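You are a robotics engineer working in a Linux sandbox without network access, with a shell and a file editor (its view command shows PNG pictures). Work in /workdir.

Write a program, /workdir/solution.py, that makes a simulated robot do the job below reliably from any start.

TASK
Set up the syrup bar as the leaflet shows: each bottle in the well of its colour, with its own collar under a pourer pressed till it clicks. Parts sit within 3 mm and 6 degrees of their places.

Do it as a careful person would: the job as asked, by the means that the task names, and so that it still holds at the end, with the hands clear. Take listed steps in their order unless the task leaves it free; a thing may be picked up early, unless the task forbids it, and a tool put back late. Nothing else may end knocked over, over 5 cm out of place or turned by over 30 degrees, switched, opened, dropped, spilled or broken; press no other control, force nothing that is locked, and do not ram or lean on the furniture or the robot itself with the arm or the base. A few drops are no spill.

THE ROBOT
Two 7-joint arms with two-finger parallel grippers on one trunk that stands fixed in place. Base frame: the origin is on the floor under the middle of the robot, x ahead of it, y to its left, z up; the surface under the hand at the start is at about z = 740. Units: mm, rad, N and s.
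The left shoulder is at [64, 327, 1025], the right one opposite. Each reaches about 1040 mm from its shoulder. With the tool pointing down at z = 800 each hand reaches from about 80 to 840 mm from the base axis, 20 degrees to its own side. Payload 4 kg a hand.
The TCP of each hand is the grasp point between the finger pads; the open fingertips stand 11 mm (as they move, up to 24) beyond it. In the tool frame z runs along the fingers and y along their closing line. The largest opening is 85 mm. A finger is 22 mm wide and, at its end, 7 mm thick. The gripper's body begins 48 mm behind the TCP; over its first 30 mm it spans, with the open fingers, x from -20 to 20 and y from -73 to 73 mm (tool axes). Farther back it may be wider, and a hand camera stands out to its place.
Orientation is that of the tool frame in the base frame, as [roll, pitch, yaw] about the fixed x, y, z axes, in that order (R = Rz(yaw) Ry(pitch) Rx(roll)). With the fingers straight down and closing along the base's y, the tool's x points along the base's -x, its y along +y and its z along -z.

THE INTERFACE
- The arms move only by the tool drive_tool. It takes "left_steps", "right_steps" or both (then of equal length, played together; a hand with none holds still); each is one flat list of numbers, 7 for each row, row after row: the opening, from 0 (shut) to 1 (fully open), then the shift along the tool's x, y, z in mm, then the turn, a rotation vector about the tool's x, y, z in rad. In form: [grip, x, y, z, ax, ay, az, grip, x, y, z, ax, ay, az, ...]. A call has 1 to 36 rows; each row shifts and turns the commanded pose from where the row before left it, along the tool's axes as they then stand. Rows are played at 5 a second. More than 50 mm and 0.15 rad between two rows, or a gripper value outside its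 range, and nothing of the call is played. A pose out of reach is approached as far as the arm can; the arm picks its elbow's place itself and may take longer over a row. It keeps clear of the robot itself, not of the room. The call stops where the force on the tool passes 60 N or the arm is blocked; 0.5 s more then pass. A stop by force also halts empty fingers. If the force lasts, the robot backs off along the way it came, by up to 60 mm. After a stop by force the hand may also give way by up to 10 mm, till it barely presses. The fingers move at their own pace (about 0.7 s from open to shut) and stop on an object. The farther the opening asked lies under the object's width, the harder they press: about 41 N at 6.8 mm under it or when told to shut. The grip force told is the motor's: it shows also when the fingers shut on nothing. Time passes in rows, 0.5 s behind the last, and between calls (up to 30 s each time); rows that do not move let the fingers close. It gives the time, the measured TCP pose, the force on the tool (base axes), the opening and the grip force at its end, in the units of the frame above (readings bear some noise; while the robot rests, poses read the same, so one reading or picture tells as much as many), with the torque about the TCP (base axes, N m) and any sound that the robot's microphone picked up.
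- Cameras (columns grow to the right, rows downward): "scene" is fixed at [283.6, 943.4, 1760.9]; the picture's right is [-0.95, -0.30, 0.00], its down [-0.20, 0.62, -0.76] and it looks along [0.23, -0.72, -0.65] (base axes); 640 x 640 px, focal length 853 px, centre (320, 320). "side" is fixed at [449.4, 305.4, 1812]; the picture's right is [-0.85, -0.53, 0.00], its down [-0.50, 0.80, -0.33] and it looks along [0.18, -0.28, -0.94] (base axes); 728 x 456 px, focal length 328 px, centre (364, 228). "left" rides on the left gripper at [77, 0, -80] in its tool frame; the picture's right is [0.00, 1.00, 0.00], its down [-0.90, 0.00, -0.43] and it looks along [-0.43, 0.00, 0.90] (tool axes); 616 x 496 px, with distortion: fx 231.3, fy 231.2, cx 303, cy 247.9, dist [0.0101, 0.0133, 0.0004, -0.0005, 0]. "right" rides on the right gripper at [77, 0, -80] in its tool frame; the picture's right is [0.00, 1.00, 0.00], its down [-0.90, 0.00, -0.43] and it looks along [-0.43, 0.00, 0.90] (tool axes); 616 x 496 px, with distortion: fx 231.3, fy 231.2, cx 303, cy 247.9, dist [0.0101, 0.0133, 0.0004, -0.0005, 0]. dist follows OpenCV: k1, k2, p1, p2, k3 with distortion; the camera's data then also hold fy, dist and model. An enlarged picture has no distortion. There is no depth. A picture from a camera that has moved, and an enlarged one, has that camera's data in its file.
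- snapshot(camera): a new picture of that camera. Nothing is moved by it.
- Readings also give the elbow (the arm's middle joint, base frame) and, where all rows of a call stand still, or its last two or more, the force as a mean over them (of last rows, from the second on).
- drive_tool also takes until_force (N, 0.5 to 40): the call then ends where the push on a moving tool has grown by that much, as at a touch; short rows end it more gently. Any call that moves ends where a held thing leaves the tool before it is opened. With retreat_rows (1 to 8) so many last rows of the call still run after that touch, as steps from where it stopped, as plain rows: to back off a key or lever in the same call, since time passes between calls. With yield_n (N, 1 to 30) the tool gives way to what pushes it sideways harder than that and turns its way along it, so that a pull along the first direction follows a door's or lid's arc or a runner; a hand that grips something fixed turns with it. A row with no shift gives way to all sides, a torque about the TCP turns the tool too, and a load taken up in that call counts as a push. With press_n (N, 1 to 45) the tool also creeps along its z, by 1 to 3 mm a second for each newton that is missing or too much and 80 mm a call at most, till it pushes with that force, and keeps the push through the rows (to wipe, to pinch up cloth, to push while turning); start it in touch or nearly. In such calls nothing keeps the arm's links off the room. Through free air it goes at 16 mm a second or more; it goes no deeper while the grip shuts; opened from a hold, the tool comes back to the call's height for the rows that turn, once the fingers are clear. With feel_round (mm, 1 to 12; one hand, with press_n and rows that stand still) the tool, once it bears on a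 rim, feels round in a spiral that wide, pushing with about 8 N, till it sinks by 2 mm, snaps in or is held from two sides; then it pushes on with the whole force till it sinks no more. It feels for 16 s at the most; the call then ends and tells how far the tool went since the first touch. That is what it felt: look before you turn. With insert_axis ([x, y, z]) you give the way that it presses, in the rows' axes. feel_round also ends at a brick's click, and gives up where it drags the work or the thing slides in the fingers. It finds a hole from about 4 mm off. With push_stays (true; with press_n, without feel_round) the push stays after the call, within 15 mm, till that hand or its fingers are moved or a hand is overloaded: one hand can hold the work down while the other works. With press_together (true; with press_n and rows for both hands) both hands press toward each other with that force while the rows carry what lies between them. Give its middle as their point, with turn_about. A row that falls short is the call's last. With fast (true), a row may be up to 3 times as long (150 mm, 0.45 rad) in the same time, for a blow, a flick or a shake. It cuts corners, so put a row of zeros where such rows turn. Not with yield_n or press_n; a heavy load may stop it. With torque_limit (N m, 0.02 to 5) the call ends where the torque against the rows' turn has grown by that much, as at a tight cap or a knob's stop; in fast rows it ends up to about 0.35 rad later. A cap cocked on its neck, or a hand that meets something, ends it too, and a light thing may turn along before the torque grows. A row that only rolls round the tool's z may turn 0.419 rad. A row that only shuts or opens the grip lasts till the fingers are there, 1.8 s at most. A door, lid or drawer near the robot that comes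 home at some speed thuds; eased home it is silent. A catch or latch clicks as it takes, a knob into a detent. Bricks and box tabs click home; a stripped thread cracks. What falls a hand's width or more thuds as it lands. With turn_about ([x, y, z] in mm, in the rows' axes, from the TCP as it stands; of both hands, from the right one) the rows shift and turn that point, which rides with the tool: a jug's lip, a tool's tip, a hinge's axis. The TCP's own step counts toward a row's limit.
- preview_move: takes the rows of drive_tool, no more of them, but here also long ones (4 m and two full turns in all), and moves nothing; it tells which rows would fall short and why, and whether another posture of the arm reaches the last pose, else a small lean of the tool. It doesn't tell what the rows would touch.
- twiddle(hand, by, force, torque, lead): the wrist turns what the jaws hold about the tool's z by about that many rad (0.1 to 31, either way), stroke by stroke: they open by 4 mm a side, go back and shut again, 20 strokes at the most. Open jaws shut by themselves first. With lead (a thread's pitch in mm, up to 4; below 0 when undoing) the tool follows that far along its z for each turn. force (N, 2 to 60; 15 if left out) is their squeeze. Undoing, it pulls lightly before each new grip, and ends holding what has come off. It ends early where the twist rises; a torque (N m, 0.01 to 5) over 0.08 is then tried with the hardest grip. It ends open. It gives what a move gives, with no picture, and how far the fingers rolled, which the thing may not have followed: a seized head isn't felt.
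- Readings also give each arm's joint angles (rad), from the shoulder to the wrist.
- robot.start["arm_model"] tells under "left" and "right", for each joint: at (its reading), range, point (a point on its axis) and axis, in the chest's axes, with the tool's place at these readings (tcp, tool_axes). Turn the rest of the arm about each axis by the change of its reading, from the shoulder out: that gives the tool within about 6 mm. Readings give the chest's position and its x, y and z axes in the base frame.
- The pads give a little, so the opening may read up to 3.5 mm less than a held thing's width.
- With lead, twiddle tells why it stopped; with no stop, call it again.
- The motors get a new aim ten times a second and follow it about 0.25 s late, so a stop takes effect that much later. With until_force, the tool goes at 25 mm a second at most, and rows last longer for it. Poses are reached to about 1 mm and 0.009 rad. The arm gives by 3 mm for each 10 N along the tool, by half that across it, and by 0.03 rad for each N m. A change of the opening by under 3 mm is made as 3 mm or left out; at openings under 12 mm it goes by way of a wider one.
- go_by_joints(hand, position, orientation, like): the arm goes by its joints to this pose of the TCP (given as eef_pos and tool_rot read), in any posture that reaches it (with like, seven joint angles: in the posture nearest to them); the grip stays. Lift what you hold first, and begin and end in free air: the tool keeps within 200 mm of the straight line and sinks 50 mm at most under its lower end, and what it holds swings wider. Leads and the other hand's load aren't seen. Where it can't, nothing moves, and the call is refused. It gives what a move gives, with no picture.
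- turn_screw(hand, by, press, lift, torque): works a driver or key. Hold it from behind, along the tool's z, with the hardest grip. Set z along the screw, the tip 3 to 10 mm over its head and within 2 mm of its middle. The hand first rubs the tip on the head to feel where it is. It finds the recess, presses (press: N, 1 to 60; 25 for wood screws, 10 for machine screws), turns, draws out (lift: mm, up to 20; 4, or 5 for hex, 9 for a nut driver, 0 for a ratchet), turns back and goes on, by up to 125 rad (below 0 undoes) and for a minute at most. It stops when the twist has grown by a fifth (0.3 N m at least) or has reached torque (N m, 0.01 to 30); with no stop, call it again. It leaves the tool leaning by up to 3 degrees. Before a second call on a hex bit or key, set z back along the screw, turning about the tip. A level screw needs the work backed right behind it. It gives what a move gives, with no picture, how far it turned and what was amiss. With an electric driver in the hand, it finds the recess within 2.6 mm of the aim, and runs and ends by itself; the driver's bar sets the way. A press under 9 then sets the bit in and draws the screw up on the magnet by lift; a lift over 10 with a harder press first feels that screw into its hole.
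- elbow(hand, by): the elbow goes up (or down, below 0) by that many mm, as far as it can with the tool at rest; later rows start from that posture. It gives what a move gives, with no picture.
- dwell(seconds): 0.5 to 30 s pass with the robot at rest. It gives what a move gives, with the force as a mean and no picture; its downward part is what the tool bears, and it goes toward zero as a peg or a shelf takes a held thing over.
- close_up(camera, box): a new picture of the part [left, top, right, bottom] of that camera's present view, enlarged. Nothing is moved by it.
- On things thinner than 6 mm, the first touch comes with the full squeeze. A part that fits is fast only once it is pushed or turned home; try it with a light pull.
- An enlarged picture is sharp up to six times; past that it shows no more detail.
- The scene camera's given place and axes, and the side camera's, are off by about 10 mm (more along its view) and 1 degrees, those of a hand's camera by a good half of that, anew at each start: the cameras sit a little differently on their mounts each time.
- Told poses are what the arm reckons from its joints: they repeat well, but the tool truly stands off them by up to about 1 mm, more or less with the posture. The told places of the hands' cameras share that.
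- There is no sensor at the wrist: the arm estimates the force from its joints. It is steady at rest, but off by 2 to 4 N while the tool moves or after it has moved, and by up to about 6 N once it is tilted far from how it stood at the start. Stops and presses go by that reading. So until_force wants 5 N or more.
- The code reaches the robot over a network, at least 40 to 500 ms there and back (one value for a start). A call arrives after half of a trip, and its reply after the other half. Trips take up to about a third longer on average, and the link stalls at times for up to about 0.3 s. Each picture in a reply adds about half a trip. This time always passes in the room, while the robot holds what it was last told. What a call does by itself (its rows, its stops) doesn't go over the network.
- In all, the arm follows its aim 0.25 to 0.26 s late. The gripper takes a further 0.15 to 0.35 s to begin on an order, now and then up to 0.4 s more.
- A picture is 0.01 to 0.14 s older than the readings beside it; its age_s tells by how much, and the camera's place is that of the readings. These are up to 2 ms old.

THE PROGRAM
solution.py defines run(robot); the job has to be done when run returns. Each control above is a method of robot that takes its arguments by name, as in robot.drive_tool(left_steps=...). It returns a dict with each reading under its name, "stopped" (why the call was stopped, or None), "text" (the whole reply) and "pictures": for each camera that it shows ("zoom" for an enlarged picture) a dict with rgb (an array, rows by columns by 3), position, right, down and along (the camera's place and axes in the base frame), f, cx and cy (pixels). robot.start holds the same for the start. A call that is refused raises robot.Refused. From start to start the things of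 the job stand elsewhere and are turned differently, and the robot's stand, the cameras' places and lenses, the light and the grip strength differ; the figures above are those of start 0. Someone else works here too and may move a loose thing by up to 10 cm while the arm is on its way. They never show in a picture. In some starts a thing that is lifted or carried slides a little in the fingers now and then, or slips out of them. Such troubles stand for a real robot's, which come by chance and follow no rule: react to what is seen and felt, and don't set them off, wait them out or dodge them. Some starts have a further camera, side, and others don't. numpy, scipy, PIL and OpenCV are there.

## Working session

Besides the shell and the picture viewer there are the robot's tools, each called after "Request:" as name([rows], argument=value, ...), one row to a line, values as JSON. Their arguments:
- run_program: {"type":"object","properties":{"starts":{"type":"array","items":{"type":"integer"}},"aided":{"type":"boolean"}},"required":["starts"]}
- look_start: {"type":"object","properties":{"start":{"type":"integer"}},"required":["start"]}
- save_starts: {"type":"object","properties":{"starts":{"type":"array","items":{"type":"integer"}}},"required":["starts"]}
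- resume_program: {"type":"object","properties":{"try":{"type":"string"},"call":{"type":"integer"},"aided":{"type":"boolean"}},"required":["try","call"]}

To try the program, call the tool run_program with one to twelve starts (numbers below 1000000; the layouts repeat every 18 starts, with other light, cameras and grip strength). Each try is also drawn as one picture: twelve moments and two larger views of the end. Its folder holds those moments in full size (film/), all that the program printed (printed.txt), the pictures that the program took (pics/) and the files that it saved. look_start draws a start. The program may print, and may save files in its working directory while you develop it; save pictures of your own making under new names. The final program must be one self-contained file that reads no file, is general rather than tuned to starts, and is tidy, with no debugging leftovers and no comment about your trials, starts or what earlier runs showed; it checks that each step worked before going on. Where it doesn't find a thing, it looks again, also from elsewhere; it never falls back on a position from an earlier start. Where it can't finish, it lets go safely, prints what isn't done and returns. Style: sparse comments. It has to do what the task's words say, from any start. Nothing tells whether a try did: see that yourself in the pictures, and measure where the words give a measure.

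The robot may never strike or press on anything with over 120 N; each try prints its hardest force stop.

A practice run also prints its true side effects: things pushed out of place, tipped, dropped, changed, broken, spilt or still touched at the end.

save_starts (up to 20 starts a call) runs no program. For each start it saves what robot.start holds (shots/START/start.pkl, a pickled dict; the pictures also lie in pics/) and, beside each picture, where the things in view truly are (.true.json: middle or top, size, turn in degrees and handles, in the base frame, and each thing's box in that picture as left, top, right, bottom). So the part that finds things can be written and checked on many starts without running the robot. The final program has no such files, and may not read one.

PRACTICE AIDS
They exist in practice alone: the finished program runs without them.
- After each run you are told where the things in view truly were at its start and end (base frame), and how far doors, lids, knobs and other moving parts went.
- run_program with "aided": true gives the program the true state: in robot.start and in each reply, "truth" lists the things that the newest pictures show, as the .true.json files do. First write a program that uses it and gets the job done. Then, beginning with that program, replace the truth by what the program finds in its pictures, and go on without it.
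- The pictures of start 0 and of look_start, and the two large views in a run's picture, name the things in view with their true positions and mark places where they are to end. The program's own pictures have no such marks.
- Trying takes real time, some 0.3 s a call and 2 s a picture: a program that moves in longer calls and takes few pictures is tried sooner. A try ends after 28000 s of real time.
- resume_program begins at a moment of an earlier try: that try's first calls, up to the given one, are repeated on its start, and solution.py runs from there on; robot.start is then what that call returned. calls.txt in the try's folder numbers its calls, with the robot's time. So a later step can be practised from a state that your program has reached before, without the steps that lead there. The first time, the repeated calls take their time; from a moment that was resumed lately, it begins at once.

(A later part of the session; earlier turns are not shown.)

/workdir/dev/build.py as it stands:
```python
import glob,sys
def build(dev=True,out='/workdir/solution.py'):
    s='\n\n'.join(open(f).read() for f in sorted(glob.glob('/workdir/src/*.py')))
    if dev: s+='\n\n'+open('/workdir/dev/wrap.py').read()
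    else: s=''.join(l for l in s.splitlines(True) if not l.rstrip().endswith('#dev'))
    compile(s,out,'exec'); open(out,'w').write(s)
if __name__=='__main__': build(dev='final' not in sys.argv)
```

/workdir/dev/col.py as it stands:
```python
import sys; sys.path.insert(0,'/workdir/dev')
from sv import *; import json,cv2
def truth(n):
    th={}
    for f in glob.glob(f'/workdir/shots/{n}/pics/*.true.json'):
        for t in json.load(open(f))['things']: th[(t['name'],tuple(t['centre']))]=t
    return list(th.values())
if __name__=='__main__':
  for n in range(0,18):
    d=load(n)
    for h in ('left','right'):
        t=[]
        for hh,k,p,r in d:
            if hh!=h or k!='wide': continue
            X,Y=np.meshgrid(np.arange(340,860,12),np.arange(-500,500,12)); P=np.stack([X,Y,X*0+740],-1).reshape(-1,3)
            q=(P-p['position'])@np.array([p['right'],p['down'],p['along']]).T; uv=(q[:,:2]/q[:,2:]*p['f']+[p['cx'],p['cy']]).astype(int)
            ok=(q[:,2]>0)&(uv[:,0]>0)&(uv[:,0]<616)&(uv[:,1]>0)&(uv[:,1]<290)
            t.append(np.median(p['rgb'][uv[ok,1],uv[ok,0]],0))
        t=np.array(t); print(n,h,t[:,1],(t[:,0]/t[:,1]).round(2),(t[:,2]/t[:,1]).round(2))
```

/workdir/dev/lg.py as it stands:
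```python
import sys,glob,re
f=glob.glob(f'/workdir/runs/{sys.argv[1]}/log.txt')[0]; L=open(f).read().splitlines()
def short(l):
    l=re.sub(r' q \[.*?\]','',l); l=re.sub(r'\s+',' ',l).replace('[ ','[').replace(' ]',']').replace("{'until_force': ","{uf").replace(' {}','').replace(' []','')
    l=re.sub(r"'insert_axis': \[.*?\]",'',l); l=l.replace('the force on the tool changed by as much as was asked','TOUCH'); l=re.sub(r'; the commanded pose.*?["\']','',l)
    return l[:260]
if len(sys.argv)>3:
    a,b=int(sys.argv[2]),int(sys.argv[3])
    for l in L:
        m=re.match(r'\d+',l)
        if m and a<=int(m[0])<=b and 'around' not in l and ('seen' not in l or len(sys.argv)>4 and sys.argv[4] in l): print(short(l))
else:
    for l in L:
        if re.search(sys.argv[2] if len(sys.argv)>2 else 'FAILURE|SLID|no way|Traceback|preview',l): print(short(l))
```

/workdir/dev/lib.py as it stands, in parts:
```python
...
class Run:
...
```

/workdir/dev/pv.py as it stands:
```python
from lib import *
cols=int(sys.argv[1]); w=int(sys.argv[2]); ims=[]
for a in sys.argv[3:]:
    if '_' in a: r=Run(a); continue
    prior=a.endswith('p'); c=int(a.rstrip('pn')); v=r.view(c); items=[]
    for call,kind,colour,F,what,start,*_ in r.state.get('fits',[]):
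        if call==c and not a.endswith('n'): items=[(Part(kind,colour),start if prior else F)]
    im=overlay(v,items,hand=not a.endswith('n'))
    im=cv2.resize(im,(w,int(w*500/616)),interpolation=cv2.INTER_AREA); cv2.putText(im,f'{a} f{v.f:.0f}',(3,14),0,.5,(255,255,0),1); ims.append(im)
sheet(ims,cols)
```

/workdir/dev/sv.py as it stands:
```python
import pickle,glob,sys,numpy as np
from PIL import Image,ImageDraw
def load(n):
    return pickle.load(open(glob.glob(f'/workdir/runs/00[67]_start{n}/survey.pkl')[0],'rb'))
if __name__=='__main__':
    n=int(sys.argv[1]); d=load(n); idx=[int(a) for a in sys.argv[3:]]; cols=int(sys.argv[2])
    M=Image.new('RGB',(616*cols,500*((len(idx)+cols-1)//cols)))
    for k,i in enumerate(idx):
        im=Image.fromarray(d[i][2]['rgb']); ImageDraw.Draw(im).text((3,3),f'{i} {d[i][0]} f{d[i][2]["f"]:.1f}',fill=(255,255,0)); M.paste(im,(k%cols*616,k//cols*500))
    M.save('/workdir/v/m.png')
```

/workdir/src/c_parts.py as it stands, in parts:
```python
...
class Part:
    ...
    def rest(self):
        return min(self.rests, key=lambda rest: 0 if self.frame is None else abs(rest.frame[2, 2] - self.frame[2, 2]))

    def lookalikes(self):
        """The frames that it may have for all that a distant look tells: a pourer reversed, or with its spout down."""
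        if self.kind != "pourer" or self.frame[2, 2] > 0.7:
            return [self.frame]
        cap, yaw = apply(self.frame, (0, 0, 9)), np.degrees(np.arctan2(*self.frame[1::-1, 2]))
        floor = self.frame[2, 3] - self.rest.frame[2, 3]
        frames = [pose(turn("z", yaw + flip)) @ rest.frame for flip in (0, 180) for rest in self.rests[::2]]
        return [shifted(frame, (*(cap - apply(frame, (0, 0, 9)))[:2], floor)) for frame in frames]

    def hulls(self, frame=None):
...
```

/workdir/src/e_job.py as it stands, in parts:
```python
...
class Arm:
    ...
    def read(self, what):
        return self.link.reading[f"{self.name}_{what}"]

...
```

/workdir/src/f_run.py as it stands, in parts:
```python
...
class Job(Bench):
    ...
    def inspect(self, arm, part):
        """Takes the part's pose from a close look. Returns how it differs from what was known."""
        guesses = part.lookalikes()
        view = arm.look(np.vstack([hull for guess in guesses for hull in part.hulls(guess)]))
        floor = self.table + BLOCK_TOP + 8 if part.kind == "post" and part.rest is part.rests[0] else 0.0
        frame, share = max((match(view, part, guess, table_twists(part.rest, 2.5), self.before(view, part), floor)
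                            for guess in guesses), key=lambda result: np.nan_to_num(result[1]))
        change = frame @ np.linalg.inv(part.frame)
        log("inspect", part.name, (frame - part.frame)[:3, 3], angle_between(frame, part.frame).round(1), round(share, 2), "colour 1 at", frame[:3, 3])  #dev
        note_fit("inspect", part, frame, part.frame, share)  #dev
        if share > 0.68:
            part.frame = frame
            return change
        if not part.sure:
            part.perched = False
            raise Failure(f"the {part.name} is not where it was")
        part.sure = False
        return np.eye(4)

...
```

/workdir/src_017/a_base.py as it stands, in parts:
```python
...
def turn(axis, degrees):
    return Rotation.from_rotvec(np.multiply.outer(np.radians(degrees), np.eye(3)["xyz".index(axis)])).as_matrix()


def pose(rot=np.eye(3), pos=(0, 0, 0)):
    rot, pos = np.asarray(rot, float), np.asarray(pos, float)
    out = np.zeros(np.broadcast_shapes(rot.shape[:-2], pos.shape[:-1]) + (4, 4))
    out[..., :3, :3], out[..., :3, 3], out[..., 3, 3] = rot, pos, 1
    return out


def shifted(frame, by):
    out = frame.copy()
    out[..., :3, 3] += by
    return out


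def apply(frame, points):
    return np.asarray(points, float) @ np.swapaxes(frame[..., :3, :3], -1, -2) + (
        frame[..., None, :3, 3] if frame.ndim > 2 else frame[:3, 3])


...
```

Request:
resume_program(try="017_start35", call=435)

```text
start 35: the program ran to its end; ended at 1024 s after 228 calls; force stops 0; side effects: none; picture: runs/019_start35/film.png
truly, at the start (base frame, mm): red syrup bottle middle [638.0, 376.0, 814.0], turned -169.0 degrees; red collar middle [372.0, -88.0, 746.0], turned 126.0 degrees; yellow syrup bottle middle [826.0, 111.0, 814.0], turned 82.0 degrees; yellow collar middle [451.0, 11.0, 746.0], turned -104.0 degrees; green syrup bottle middle [659.0, 500.0, 814.0], turned 45.0 degrees; green collar middle [943.0, 255.0, 746.0], turned -93.0 degrees; purple syrup bottle middle [782.0, 234.0, 814.0], turned 32.0 degrees; purple collar middle [531.0, -52.0, 746.0], turned -97.0 degrees; blue syrup bottle middle [439.0, 355.0, 814.0], turned 122.0 degrees; blue collar middle [541.0, 287.0, 746.0], turned -155.0 degrees; white straw cup middle [455.0, -115.0, 800.0], turned 57.0 degrees; sign post middle [689.0, -394.0, 844.0], turned -59.0 degrees; sign post middle [746.0, -360.0, 844.0], turned -59.0 degrees; pink sign middle [814.0, -118.0, 765.0], turned 100.0 degrees; black pourer middle [601.0, -71.0, 756.0], turned 68.0 degrees; black pourer middle [458.0, 72.0, 756.0], turned -12.0 degrees
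truly, at the end (base frame, mm): red syrup bottle middle [680.0, 180.0, 820.0], turned 179.0 degrees; red collar middle [681.0, 180.0, 874.0], turned 165.0 degrees; yellow syrup bottle middle [680.0, 108.0, 820.0], turned 106.0 degrees; yellow collar middle [680.0, 108.0, 874.0], turned -94.0 degrees; green syrup bottle middle [680.0, 36.0, 820.0], turned 10.0 degrees; green collar middle [680.0, 36.0, 874.0], turned -81.0 degrees; purple syrup bottle middle [680.0, -36.0, 820.0], turned 20.0 degrees; purple collar middle [680.0, -36.0, 874.0], turned -84.0 degrees; blue syrup bottle middle [680.0, -108.0, 820.0], turned 158.0 degrees; blue collar middle [680.0, -108.0, 874.0], turned -178.0 degrees; white straw cup middle [680.0, -180.0, 806.0], turned 81.0 degrees; sign post middle [736.0, 144.0, 850.0], turned -59.0 degrees; sign post middle [736.0, -144.0, 850.0], turned -47.0 degrees; pink sign middle [736.0, 0.0, 961.0], turned 90.0 degrees; black pourer middle [680.0, -36.0, 906.0], turned 111.0 degrees; black pourer middle [680.0, -108.0, 906.0], turned -157.0 degrees
note: the sign is not where it was
The syrup bar is set up.
calls 663 clock 1024.0 real 302 surveys 3
```

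```bash
cd /workdir/dev; python3 lg.py 019_start35 435 475 | cut -c1-220; python3 lg.py 019_start35 "FAILURE|plan |inspect|no way|confirm|remaining" | cut -c1-200 | tail -16
```

```text
435 == checkpoint 679.4
435 roll right -25.446283750328462 [594.8 -94.7 795.2] [-111.3 -45. -0.] [-0.9 0.4 0.]
437 right 27 at [594.9 -94.8 920.] [-111.5 -44.8 -0.1] err [0.1 -0.1 0.4] F [0.2, -0.4, 0.6] gap 85.1 ['stops so far: 1']
439 right 4 at [594.8 -94.5 880.3] [-111.5 -44.8 -0.1] err [0. 0.2 0.1] F [1.1, -0.8, -0.4] gap 85.1 ['stops so far: 1']
440 inspect pourer [-0. -1.3 0.] 1.7 0.9 colour 1 at [592.2 -94.1 755.6]
441 right 2 at [594.8 -94.4 880.6] [-111.5 -44.8 -0.1] err [0. 0.2 0.4] F [1.0, -0.5, -0.4] gap 0.0 ['stops so far: 1']
442 right 5 at [594.8 -96.8 809.2] [-113.1 -45. 0.1] err [0.1 -0.8 -0.] F [1.7, -1.3, -0.8] gap 0.0 ['stops so far: 1']
443 right 4 {uf6} at [594.7 -96.5 794.6] [-113. -45.1 0.2] err [0. -0.5 2.4] F [1.7, -1.4, 2.4] gap 0.0 ['stops so far: 1']
444 right 3 {'press_n': 7, } at [595.8 -96.8 793.7] [-112.9 -45.3 0.3] err [1.1 -0.6 0.9] F [0.0, -3.3, 6.5] gap 0.0 ['stops so far: 1']
445 right 10 {'press_n': 7, } at [573.8 -88. 793.3] [-112.9 -45.3 0.3] err [-1.5 0.8 -0.4] F [-2.5, -3.7, 6.9] gap 0.0 ['stops so far: 1']
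446 right 5 at [575. -88.1 870.] [-113. -45. 0.2] err [1.2 -0.1 -3.3] F [0.2, -1.6, -1.2] gap 0.0 ['stops so far: 1']
447 right 2 at [573.4 -88.4 872.9] [-113. -45. 0.1] err [-0.4 -0.4 -0.4] F [0.1, -2.2, -2.3] gap 0.0 ['stops so far: 1']
448 right 2 at [573.7 -88.2 872.9] [-113. -45. 0.1] err [0. -0.1 -0.3] F [0.7, -3.0, -1.2] gap 84.8 ['stops so far: 1']
448 == checkpoint 703.0
448 plan pourer right 3.98 relay pick [584.7 -65.2 763.7] [157. -42. -0.] 66.0 place [464. 7.3 763.7] [90. -42. -0.] 60.0
451 right 51 at [585.3 -65.2 919.3] [157.1 -42.1 0.] err [0.6 -0. -0.3] F [-0.8, -0.1, -0.4] gap 84.8 ['stops so far: 1']
454 right 5 at [584.5 -65. 822.9] [157. -42.1 -0.] err [-0.2 0.2 -0.8] F [-0.1, -0.5, -2.2] gap 84.8 ['stops so far: 1']
455 inspect pourer [-2. 1.6 0.] 1.9 0.8 colour 1 at [580. -88.6 755.6]
456 right 2 at [584.6 -65.1 823.3] [157. -42. 0.] err [-0. 0. -0.2] F [-0.1, -0.7, -2.1] gap 65.9 ['stops so far: 1']
457 right 3 at [581.6 -63.7 799.8] [158.8 -42. 0.1] err [-0.2 -0.1 -0.9] F [0.3, -2.3, -2.3] gap 65.9 ['stops so far: 1']
458 right 8 {uf8} at [581.4 -63.2 763.4] [158.8 -42. 0.1] err [-0.4 0.4 -0.3] F [0.7, -0.1, -1.1] gap 65.9 ['stops so far: 1']
459 right 2 at [581.4 -63.2 763.6] [158.8 -42. 0.] err [-0.3 0.3 -0.] F [0.7, 0.0, -1.1] gap 48.0 ['stops so far: 1']
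460 right 4 at [581.9 -63.7 805.9] [158.7 -42. -0.] err [0.1 -0.1 0.2] F [-0.6, 0.1, -3.0] gap 48.0 ['stops so far: 1']
461 right 25 at [463.6 7.7 778.1] [90. -41.8 0.1] err [-0.4 -0.1 -0.5] F [-1.9, -0.4, -0.6] gap 48.0 ['stops so far: 1']
462 in hand [0.6 -0.3 0.6] 0.1 0.76 loose [-0.8 -0.3 4.3] 1.0 0.82 
463 right 4 {uf6} at [464. 7.9 763.5] [90. -41.8 0.1] err [-0.3 0.2 3.] F [-1.5, -0.6, 0.9] gap 48.0 ['stops so far: 1', "stopped in row 4 (right hand): TOUCHs line, as far along as t"]
464 right 2 at [464. 7.9 763.5] [90. -41.8 0.1] err [0. 0. 0.] F [-1.3, -0.5, 0.2] gap 60.2 ['stops so far: 1']
465 right 4 at [464.5 8.2 805.9] [90. -41.8 0.1] err [0.5 0.3 0.4] F [-2.5, -0.7, -3.1] gap 60.2 ['stops so far: 1']
466 right 3 at [463.9 6.9 824.2] [90.1 -41.8 -0.] err [-0.1 -0.4 0.5] F [-1.7, -0.2, -1.7] gap 60.2 ['stops so far: 1']
467 right 2 at [463.9 6.9 824.1] [90.1 -41.8 -0.] err [-0.1 -0.3 0.3] F [-1.7, -0.3, -1.7] gap 84.8 ['stops so far: 1']
467 == checkpoint 738.3
467 plan pourer right 1.36 direct pick [462.7 0. 766.7] [-0. -35. -0.] 49.5 place [670.1 -31.2 905.3] [-24. 55. -0.] 43.5
469 right 27 at [463.2 0.1 920.1] [0.1 -35.2 -0.] err [0.5 0.1 0.5] F [-1.1, -0.1, 0.4] gap 84.8 ['stops so far: 1']
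472 right 5 at [462.7 0.2 826.3] [0.1 -35.2 -0.] err [0. 0.2 -0.4] F [-0.1, -0.7, 0.3] gap 84.8 ['stops so far: 1']
473 inspect pourer [0.6 0.5 0.] 48.0 0.8 colour 1 at [440.6 0.5 755.6]
473 plan pourer right 1.36 direct pick [463.3 0.7 766.7] [1. -35. -0.] 49.5 place [670.1 -31.2 905.3] [-24. 55. -0.] 43.5
475 right 5 at [463.9 1. 920.4] [0.6 -35. -0.1] err [0.6 0.3 0.8] F [-1.5, -0.5, 2.9] gap 84.8 ['stops so far: 1']
523 plan post right 0.19 direct pick [745. -360.7 930.1] [0. 10. -0.] 32.0 place [734.9 -144. 936.1] [12. 10. -0.] 26.0
529 inspect post [-0.2 0.3 0.] 0.0 0.92 colour 1 at [746.2 -360.3 739.6]
538 remaining -0.0 -0.0
543 confirm post [-0. 0.3 0.2] 0.1 0.97
543 plan post right 0.78 direct pick [684.7 -397.4 930.5] [36. 35. -0.] 32.0 place [731. 140.6 936.5] [36. 35. -0.] 26.0
549 inspect post [-0.5 -1. 0.] 0.0 0.92 colour 1 at [689.3 -394.7 739.6]
558 remaining -0.2 -0.2
564 confirm post [-0.1 -0.2 0.] 0.1 0.99
564 plan sign right 5.83 relay pick [818.4 -161.2 790.1] [-80. -15. 18.] 26.0 place [435.4 96. 790.1] [-30. -15. 18.] 20.0
570 inspect sign [-0. 0.6 0.] 0.1 0.82 colour 1 at [814.2 -118. 739.6]
583 plan sign right 2.58 direct pick [408.1 115.3 788.4] [150. 50. 0.] 26.0 place [736.3 -8.8 984.4] [90. 50. -0.] 20.0
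587 FAILURE the sign is not where it was
635 plan sign right 2.81 direct pick [415.4 126.6 788.4] [150. 50. -0.] 26.0 place [736.3 -8.8 984.4] [90. 50. -0.] 20.0
643 inspect sign [-0.1 0.9 0.] 0.1 0.82 colour 1 at [407.1 132.1 739.6]
652 remaining -0.2 -0.2
659 confirm sign [-0.4 -0.2 -0.2] 0.1 0.87
```

```bash
cd /workdir; python3 - <<'E'
def sub(f,a,b):
    s=open(f).read(); assert s.count(a)==1,(f,a,s.count(a)); open(f,'w').write(s.replace(a,b))
sub('src/c_parts.py','''        frames = [pose(turn("z", yaw + flip)) @ rest.frame for flip in (0, 180) for rest in self.rests[::2]]
        return [shifted(frame, (*(cap - apply(frame, (0, 0, 9)))[:2], floor)) for frame in frames]
''','''        others = [pose(turn("z", yaw + flip)) @ rest.frame for flip in (0, 180) for rest in self.rests[::2]
                  if flip or rest is not self.rest]
        return [self.frame] + [shifted(frame, (*(cap - apply(frame, (0, 0, 9)))[:2], floor)) for frame in others]
''')
E
python3 dev/build.py; echo "017_start35 494" > dev/resume.txt
```

```text
(no output)
```

Request:
resume_program(try="017_start35", call=494)

```text
start 35: the program ran to its end; ended at 1585 s after 557 calls; force stops 0; side effects: none; picture: runs/020_start35/film.png
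truly, at the start (base frame, mm): red syrup bottle middle [638.0, 376.0, 814.0], turned -169.0 degrees; red collar middle [372.0, -88.0, 746.0], turned 126.0 degrees; yellow syrup bottle middle [826.0, 111.0, 814.0], turned 82.0 degrees; yellow collar middle [451.0, 11.0, 746.0], turned -104.0 degrees; green syrup bottle middle [659.0, 500.0, 814.0], turned 45.0 degrees; green collar middle [943.0, 255.0, 746.0], turned -93.0 degrees; purple syrup bottle middle [782.0, 234.0, 814.0], turned 32.0 degrees; purple collar middle [531.0, -52.0, 746.0], turned -97.0 degrees; blue syrup bottle middle [439.0, 355.0, 814.0], turned 122.0 degrees; blue collar middle [541.0, 287.0, 746.0], turned -155.0 degrees; white straw cup middle [455.0, -115.0, 800.0], turned 57.0 degrees; sign post middle [689.0, -394.0, 844.0], turned -59.0 degrees; sign post middle [746.0, -360.0, 844.0], turned -59.0 degrees; pink sign middle [814.0, -118.0, 765.0], turned 100.0 degrees; black pourer middle [601.0, -71.0, 756.0], turned 68.0 degrees; black pourer middle [458.0, 72.0, 756.0], turned -12.0 degrees
truly, at the end (base frame, mm): red syrup bottle middle [680.0, 180.0, 820.0], turned 179.0 degrees; red collar middle [681.0, 180.0, 874.0], turned 165.0 degrees; yellow syrup bottle middle [680.0, 108.0, 820.0], turned 106.0 degrees; yellow collar middle [680.0, 108.0, 874.0], turned -94.0 degrees; green syrup bottle middle [680.0, 36.0, 820.0], turned 10.0 degrees; green collar middle [680.0, 36.0, 874.0], turned -81.0 degrees; purple syrup bottle middle [680.0, -36.0, 820.0], turned 20.0 degrees; purple collar middle [681.0, -36.0, 874.0], turned -85.0 degrees; blue syrup bottle middle [680.0, -108.0, 820.0], turned 158.0 degrees; blue collar middle [680.0, -108.0, 874.0], turned -178.0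 degrees; white straw cup middle [680.0, -179.0, 806.0], turned 81.0 degrees; sign post middle [736.0, 144.0, 850.0], turned -59.0 degrees; sign post middle [735.0, -144.0, 850.0], turned -47.0 degrees; pink sign middle [868.0, -117.0, 753.0], turned 93.0 degrees; black pourer middle [680.0, -36.0, 906.0], turned -97.0 degrees; black pourer middle [680.0, -108.0, 906.0], turned -157.0 degrees
note: the pourer is not where it was
note: the sign slipped out
note: the sign is not where it was
note: the fingers missed the sign
note: the fingers missed the sign
note: the sign is not where it was
note: the fingers missed the sign
note: the fingers missed the sign
Stopped: the fingers missed the sign.
Not done: sign.
calls 1051 clock 1584.6 real 679 surveys 10
```

```bash
cd /workdir/dev; python3 lg.py 020_start35 "FAILURE|plan |roll |inspect|no way|seen sign" | cut -c1-200
```

```text
494 roll right -19.502848220869012 [600.8 -94. 795.2] [-109.4 -45. -0.] [-0.9 0.3 0.]
501 inspect pourer [-0.5 -0.5 5.2] 23.5 0.92 colour 1 at [597.8 -92.7 760.8]
501 plan pourer right 5.74 relay pick [587.4 -84. 776.3] [83. 1. -36.] 49.5 place [448.6 1.7 774.2] [120. 30. 24.] 43.5
508 inspect pourer [-1.2 0.8 0.] 0.6 0.78 colour 1 at [596.5 -91.9 760.8]
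522 plan pourer right 1.24 direct pick [427.7 21.3 765.6] [120. -45. 0.] 49.5 place [670.5 -33.7 907.1] [-12. 45. -0.] 43.5
526 FAILURE the pourer is not where it was
574 seen sign [(0.79, 813.9, -118.8, 1), (0.21, 866.8, -99.2, 1)]
574 plan pourer right 1.56 direct pick [419.2 35.4 765.6] [131. -45. -0.] 49.5 place [670.5 -33.7 907.1] [-12. 45. -0.] 43.5
582 inspect pourer [-1.6 -0.7 5.2] 23.6 0.86 colour 1 at [433.6 16. 760.8]
582 plan pourer right 2.33 direct pick [419.3 36.8 762.3] [-56. 58. 0.] 49.5 place [669.4 -33.4 905.3] [168. -55. -0.] 43.5
589 inspect pourer [0.3 0.7 0.] 0.1 0.77 colour 1 at [433.9 16.8 760.8]
620 plan cup right 0.47 direct pick [455.6 -114.9 826.2] [36. 0. -0.] 68.0 place [680.5 -179.8 832.2] [60. 0. -0.] 62.0
626 inspect cup [-0.4 -0.5 0.] 0.0 0.9 colour 1 at [455.2 -115.4 739.6]
640 plan post right 0.19 direct pick [744.6 -360. 930.1] [0. 10. -0.] 32.0 place [734.9 -144. 936.1] [12. 10. -0.] 26.0
646 inspect post [0.3 -0.4 0.] 0.0 0.89 colour 1 at [746.4 -360.4 739.6]
660 plan post right 0.78 direct pick [684.8 -398. 930.5] [36. 35. -0.] 32.0 place [731. 140.6 936.5] [36. 35. -0.] 26.0
666 inspect post [-0.5 -0.7 0.] 0.0 0.94 colour 1 at [689.4 -395. 739.6]
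680 plan sign right 5.79 relay pick [818. -161.4 790.1] [-80. -15. 18.] 26.0 place [435.4 96. 790.1] [-30. -15. 18.] 20.0
686 inspect sign [0.3 0.2 0.] 0.0 0.8 colour 1 at [814.2 -118.5 739.6]
691 FAILURE the sign slipped out
739 seen sign [(0.49, 841.5, -117.2, 1), (0.21, 854.3, -144.0, 1)]
739 plan sign right 6.0 relay pick [838.5 -123.3 790.4] [-88. -30. 18.] 26.0 place [406.7 -119.8 790.4] [30. -30. 18.] 20.0
745 FAILURE the sign is not where it was
793 seen sign [(0.47, 842.0, -117.4, 1)]
793 plan sign right 6.02 relay pick [838.9 -122.4 790.5] [-88. -25. 18.] 26.0 place [405.8 -120.4 790.5] [30. -25. 18.] 20.0
801 inspect sign [-5.7 2.2 0.] 2.1 0.39 colour 1 at [836.2 -115.2 739.6]
806 FAILURE the fingers missed the sign
854 seen sign [(0.45, 842.9, -119.1, 1)]
854 plan sign right 5.97 relay pick [839.8 -124.1 790.5] [-89. -25. 18.] 26.0 place [405.8 -120.4 790.5] [30. -25. 18.] 20.0
862 inspect sign [-1.7 -1.2 0.] 0.4 0.38 colour 1 at [841.2 -120.4 739.6]
867 FAILURE the fingers missed the sign
915 seen sign [(0.46, 854.9, -117.0, 1)]
915 plan sign right 6.19 relay pick [851.9 -119.8 790.1] [-88. -15. 18.] 26.0 place [403.9 -121.3 790.1] [30. -15. 18.] 20.0
921 FAILURE the sign is not where it was
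924 no way False
973 seen sign [(0.46, 856.2, -117.8, 1)]
973 plan sign right 6.22 relay pick [853.2 -120.6 790.1] [-87. -15. 18.] 26.0 place [403.9 -121.3 790.1] [30. -15. 18.] 20.0
981 inspect sign [-4.8 0.9 0.] 1.0 0.35 colour 1 at [851.4 -116.9 739.6]
986 FAILURE the fingers missed the sign
1034 seen sign [(0.47, 856.2, -117.2, 1)]
1034 plan sign right 6.22 relay pick [853.2 -120.1 790.1] [-87. -15. 18.] 26.0 place [403.9 -121.3 790.1] [30. -15. 18.] 20.0
1042 inspect sign [-5.9 -0.4 0.] 1.9 0.32 colour 1 at [850.2 -117.6 739.6]
1047 FAILURE the fingers missed the sign
```

```bash
cd /workdir/dev; python3 lg.py 020_start35 680 693 | cut -c1-220; python3 lg.py 020_start35 508 526 | cut -c1-220; python3 - <<'E'
from lib import *
r=Run('020_start35'); print([c for c in r.calls if 680<c<750])
E
```

```text
680 confirm post [-0.1 -0.1 -0.2] 0.2 0.99
680 rack offset [0.3 -0.7] 1.0
680 == checkpoint 1065.0
680 plan sign right 5.79 relay pick [818. -161.4 790.1] [-80. -15. 18.] 26.0 place [435.4 96. 790.1] [-30. -15. 18.] 20.0
682 right 27 at [818.8 -160.9 920.2] [-80.1 -14.9 17.8] err [0.8 0.5 0.6] F [0.6, -0.4, -2.0] gap 85.1 ['stops so far: 1']
685 right 5 at [819. -161.3 850.3] [-80.1 -14.9 17.8] err [1. 0.1 0.2] F [1.0, -1.1, -0.8] gap 85.1 ['stops so far: 1']
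686 inspect sign [0.3 0.2 0.] 0.0 0.8 colour 1 at [814.2 -118.5 739.6]
687 right 2 at [819. -161.3 850.6] [-80.1 -14.9 17.8] err [0.7 0. 0.4] F [0.9, -1.0, -0.8] gap 25.6 ['stops so far: 1']
688 right 3 at [818.9 -161.4 820.5] [-80.1 -14.9 17.8] err [0.6 -0.3 0.] F [-1.1, -3.1, -1.8] gap 25.6 ['stops so far: 1']
689 right 7 {uf8} at [818.2 -161.6 789.6] [-80.4 -15.1 18.] err [-0.1 -0.5 -0.5] F [1.8, -2.4, 1.1] gap 25.6 ['stops so far: 1']
690 right 2 at [818.6 -161.7 791.1] [-80.3 -15. 18.1] err [0.3 -0.4 1.1] F [0.3, -1.6, 1.8] gap 8.0 ['stops so far: 1']
691 right 4 at [817.7 -160.9 832.2] [-80.4 -15.1 18.] err [-0.6 0.2 0.1] F [0.6, -1.4, 0.5] gap 0.0 ['stops so far: 1', 'stopped in row 4 (right hand): the held thing left the tool]
691 FAILURE the sign slipped out
692 right 5 at [817.9 -160.9 912.9] [-80.4 -15.1 18.] err [0.2 0. 0.7] F [-0.9, -1.5, -3.3] gap 0.0 ['stops so far: 1']
693 right 2 at [817.8 -160.8 912.5] [-80.4 -15.1 18.] err [0. 0.1 0.1] F [-1.0, -1.5, -3.2] gap 85.1 ['stops so far: 1']
508 inspect pourer [-1.2 0.8 0.] 0.6 0.78 colour 1 at [596.5 -91.9 760.8]
509 right 2 at [587.3 -83.4 836.6] [82.8 1.4 -36.4] err [-0.1 0.4 0.2] F [-1.8, -1.5, -1.9] gap 49.3 ['stops so far: 1']
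510 right 3 at [585. -82.7 810.2] [83.3 1.4 -36.4] err [-1.1 0.6 -0.3] F [-1.0, 0.1, -1.0] gap 49.3 ['stops so far: 1']
511 right 7 {uf8} at [585.5 -83.2 776.6] [83.3 1.4 -36.5] err [-0.6 0.1 0.3] F [-0.9, -1.3, -0.6] gap 49.6 ['stops so far: 1']
512 right 2 at [584.3 -82.9 778.8] [83.6 1.3 -36.1] err [-1.6 0.4 2.4] F [-4.2, -0.7, 5.1] gap 31.4 ['stops so far: 1']
513 right 4 at [587.5 -83.2 816.2] [83.2 1.3 -36.7] err [1.4 0.1 -2.1] F [-1.2, -0.7, -2.9] gap 31.4 ['stops so far: 1']
514 right 27 at [450.2 0.7 791.1] [120.1 30. 24.2] err [-0. -0.5 -0.7] F [0.3, 0.2, 0.5] gap 31.4 ['stops so far: 1']
515 in hand [-0.2 -0.2 -0.1] 0.0 0.39 loose [-3.1 -0.2 1.8] 0.7 0.55 SLID
516 right 2 at [450.2 2.6 793.7] [120. 30.8 24.1] err [-0.5 -0.5 -0.9] F [1.3, -1.1, 0.9] gap 31.4 ['stops so far: 1']
517 in hand [-0.1 -0.4 0.2] 0.1 0.54 loose [-1.9 -0.4 3.3] 2.2 0.58 
518 right 4 {uf6} at [450.1 2.8 777.1] [120. 30.8 24.1] err [-1. -0.5 1.5] F [-1.0, -0.7, 1.4] gap 31.4 ['stops so far: 1', "stopped in row 4 (right hand): TOUCHs line, as far along as t"]
519 right 2 at [450.9 2.8 777.1] [120. 30.8 24.1] err [0.8 0. 0.] F [0.3, -1.4, 0.7] gap 43.5 ['stops so far: 1']
520 right 4 at [451.5 3.4 818.9] [120. 30.8 24.] err [0.6 0.6 -0.2] F [0.7, 0.3, 0.6] gap 43.5 ['stops so far: 1']
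521 right 3 at [448.8 1.3 834.] [119.9 29.9 24.1] err [0.2 -0.4 -0.2] F [-0.1, -1.2, -1.3] gap 43.5 ['stops so far: 1']
522 right 2 at [448.8 1.4 834.] [119.9 29.9 24.1] err [0.2 -0.2 -0.2] F [-0.1, -1.2, -1.1] gap 84.8 ['stops so far: 1']
522 == checkpoint 814.3
522 plan pourer right 1.24 direct pick [427.7 21.3 765.6] [120. -45. 0.] 49.5 place [670.5 -33.7 907.1] [-12. 45. -0.] 43.5
524 right 20 at [428.6 21.1 919.8] [120.2 -44.9 0.] err [0.9 -0.2 0.2] F [-0.4, -0.7, -2.0] gap 84.8 ['stops so far: 1']
526 FAILURE the pourer is not where it was
[684, 686, 696, 699, 702, 705, 708, 711, 714, 715, 718, 719, 724, 727, 730, 733, 736, 739, 745]
```

```bash
cd /workdir/dev; python3 pv.py 3 520 020_start35 684n 686 715n 719n 705n 745n
```

```text
(no output)
```

View /workdir/v/m.png

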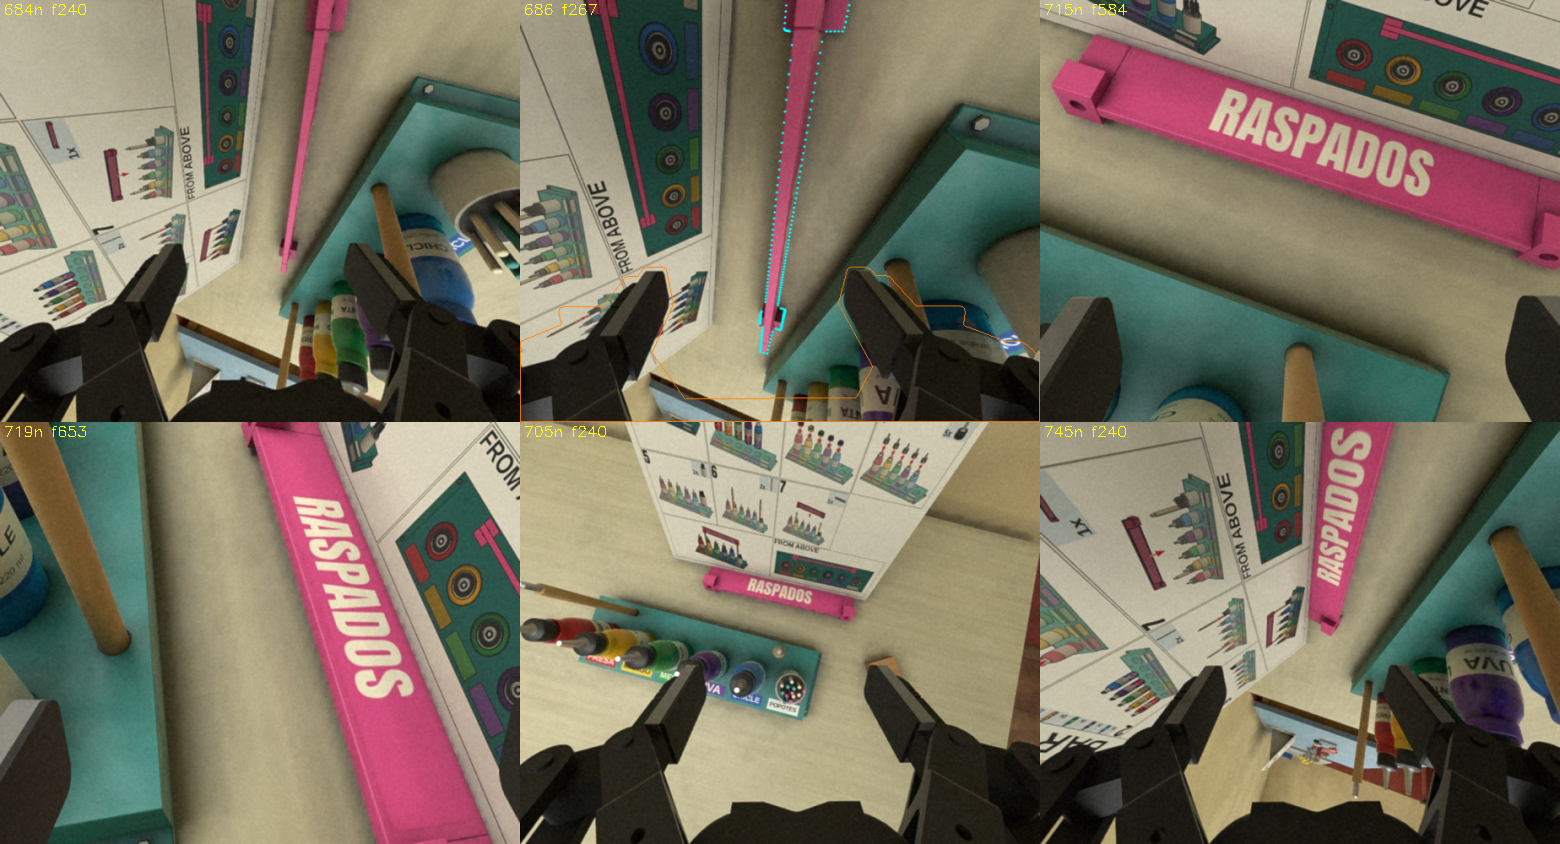

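```bash
cd /workdir/dev; for r in 017_start35 019_start35 020_start35; do echo == $r; python3 lg.py $r "SLID|slipped"; done; python3 lg.py 019_start35 570 583 | cut -c1-200; for r in 016_start6 016_start8 017_start21; do echo == $r; grep -h "left the tool" /workdir/runs/$r/log.txt | sed 's/q \[[^]]*\]//' | cut -c1-260; done; grep -h "left the tool" /workdir/runs/020_start35/log.txt | sed 's/q \[[^]]*\]//' | cut -c1-360
```

```text
== 017_start35
386 in hand [0.6 0. 0.4] 0.1 0.86 loose [0.1 0. 0.3] 1.7 0.97 SLID
== 019_start35
== 020_start35
515 in hand [-0.2 -0.2 -0.1] 0.0 0.39 loose [-3.1 -0.2 1.8] 0.7 0.55 SLID
691 FAILURE the sign slipped out
570 inspect sign [-0. 0.6 0.] 0.1 0.82 colour 1 at [814.2 -118. 739.6]
571 right 2 at [818.4 -160.9 851.1] [-80.3 -15.1 18.] err [-0.1 0.5 0.9] F [-1.1, -0.3, -1.5] gap 25.6 ['stops so far: 1']
572 right 3 at [818.8 -160.6 820.7] [-80.3 -15.1 18.] err [0.5 0. 0.2] F [0.8, -2.5, -0.3] gap 25.6 ['stops so far: 1']
573 right 7 {uf8} at [818.4 -160.9 790.1] [-80.3 -15.1 18.] err [0.1 -0.3 -0.] F [-1.1, -0.8, -1.1] gap 25.6 ['stops so far: 1']
574 right 2 at [818.9 -160.6 791.3] [-80.3 -15. 18.2] err [0.5 0.1 1.2] F [0.5, -0.8, 1.2] gap 8.0 ['stops so far: 1']
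575 right 4 at [818.2 -160.9 832.] [-80.3 -15. 18.] err [-0.1 -0.3 -0.1] F [0.3, -2.0, -2.6] gap 8.0 ['stops so far: 1']
576 right 30 at [435. 95.2 805.3] [-29.9 -15.1 17.7] err [-0.3 -0.5 -0.7] F [0.1, -3.0, 2.0] gap 8.0 ['stops so far: 1']
577 in hand [-0.2 -0. 0.1] 0.1 0.07 loose [-2.6 -0. 1.6] 0.1 0.11 
578 right 4 {uf6} at [435.8 96.4 791.6] [-29.9 -15.1 17.8] err [0.3 0.7 4.6] F [-1.1, -2.1, 6.1] gap 8.0 ['stops so far: 1']
579 right 2 at [435.9 96.4 791.6] [-30. -15.1 17.7] err [0.1 0. 0.] F [1.7, -2.2, -0.6] gap 19.8 ['stops so far: 1']
580 right 4 at [435.6 95.2 829.3] [-30. -15.1 17.8] err [-0.3 -1.2 -4.3] F [-0.1, -2.6, -1.8] gap 19.8 ['stops so far: 1']
581 right 2 at [435.7 96.7 833.7] [-30. -15.1 17.8] err [-0.2 0.3 0.1] F [1.2, 0.1, -1.8] gap 19.8 ['stops so far: 1']
582 right 3 at [435.2 96.6 849.9] [-29.9 -14.6 18.3] err [-0.2 0.6 -0.2] F [1.2, -1.5, -1.5] gap 19.8 ['stops so far: 1']
583 right 2 at [435.1 96.5 849.7] [-29.9 -14.7 18.2] err [-0.3 0.4 -0.4] F [1.2, -1.7, -1.4] gap 85.1 ['stops so far: 1']
583 == checkpoint 907.1
583 plan sign right 2.58 direct pick [408.1 115.3 788.4] [150. 50. 0.] 26.0 place [736.3 -8.8 984.4] [90. 50. -0.] 20.0
== 016_start6
283   left 26 {} at [510.2 -60.2 882.8] [ 0.1 -0.   0.1] err [ -0.6  -0.2 102.5] F [0.5, -0.7, -0.6] gap 0.0  ['heard: thud', 'stopped in row 22 (left hand): the held thing left the tool; the commanded pose is now the measured one']
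== 016_start8
120   left 4 {} at [599.2 254.7 931.7] [-35.7  20.1  -0. ] err [-0.2 -0.3 -0.2] F [-0.6, 1.4, -1.7] gap 0.0  ['stopped in row 4 (left hand): the held thing left the tool; the commanded pose is now the measured one']
== 017_start21
559   right 4 {} at [ 851.3 -466.5  872.1] [-0.3 28.   0. ] err [-0.3  0.   0.7] F [-0.5, -3.8, -3.8] gap 45.2  ['stopped in row 4 (right hand): the held thing left the tool; the commanded pose is now the measured one']
691   right 4 {} at [ 817.7 -160.9  832.2] [-80.4 -15.1  18. ] err [-0.6  0.2  0.1] F [0.6, -1.4, 0.5] gap 0.0  ['stops so far: 1', 'stopped in row 4 (right hand): the held thing left the tool; the commanded pose is now the measured one']
```

```bash
cd /workdir; python3 - <<'E'
def sub(f,a,b):
    s=open(f).read(); assert s.count(a)==1,(f,a,s.count(a)); open(f,'w').write(s.replace(a,b))
sub('src/f_run.py','''        if not part.sure:
            part.perched = False
''','''        if share < 0.45 or not part.sure:
            part.perched = False
''')
E
python3 dev/build.py
```

```text
(no output)
```

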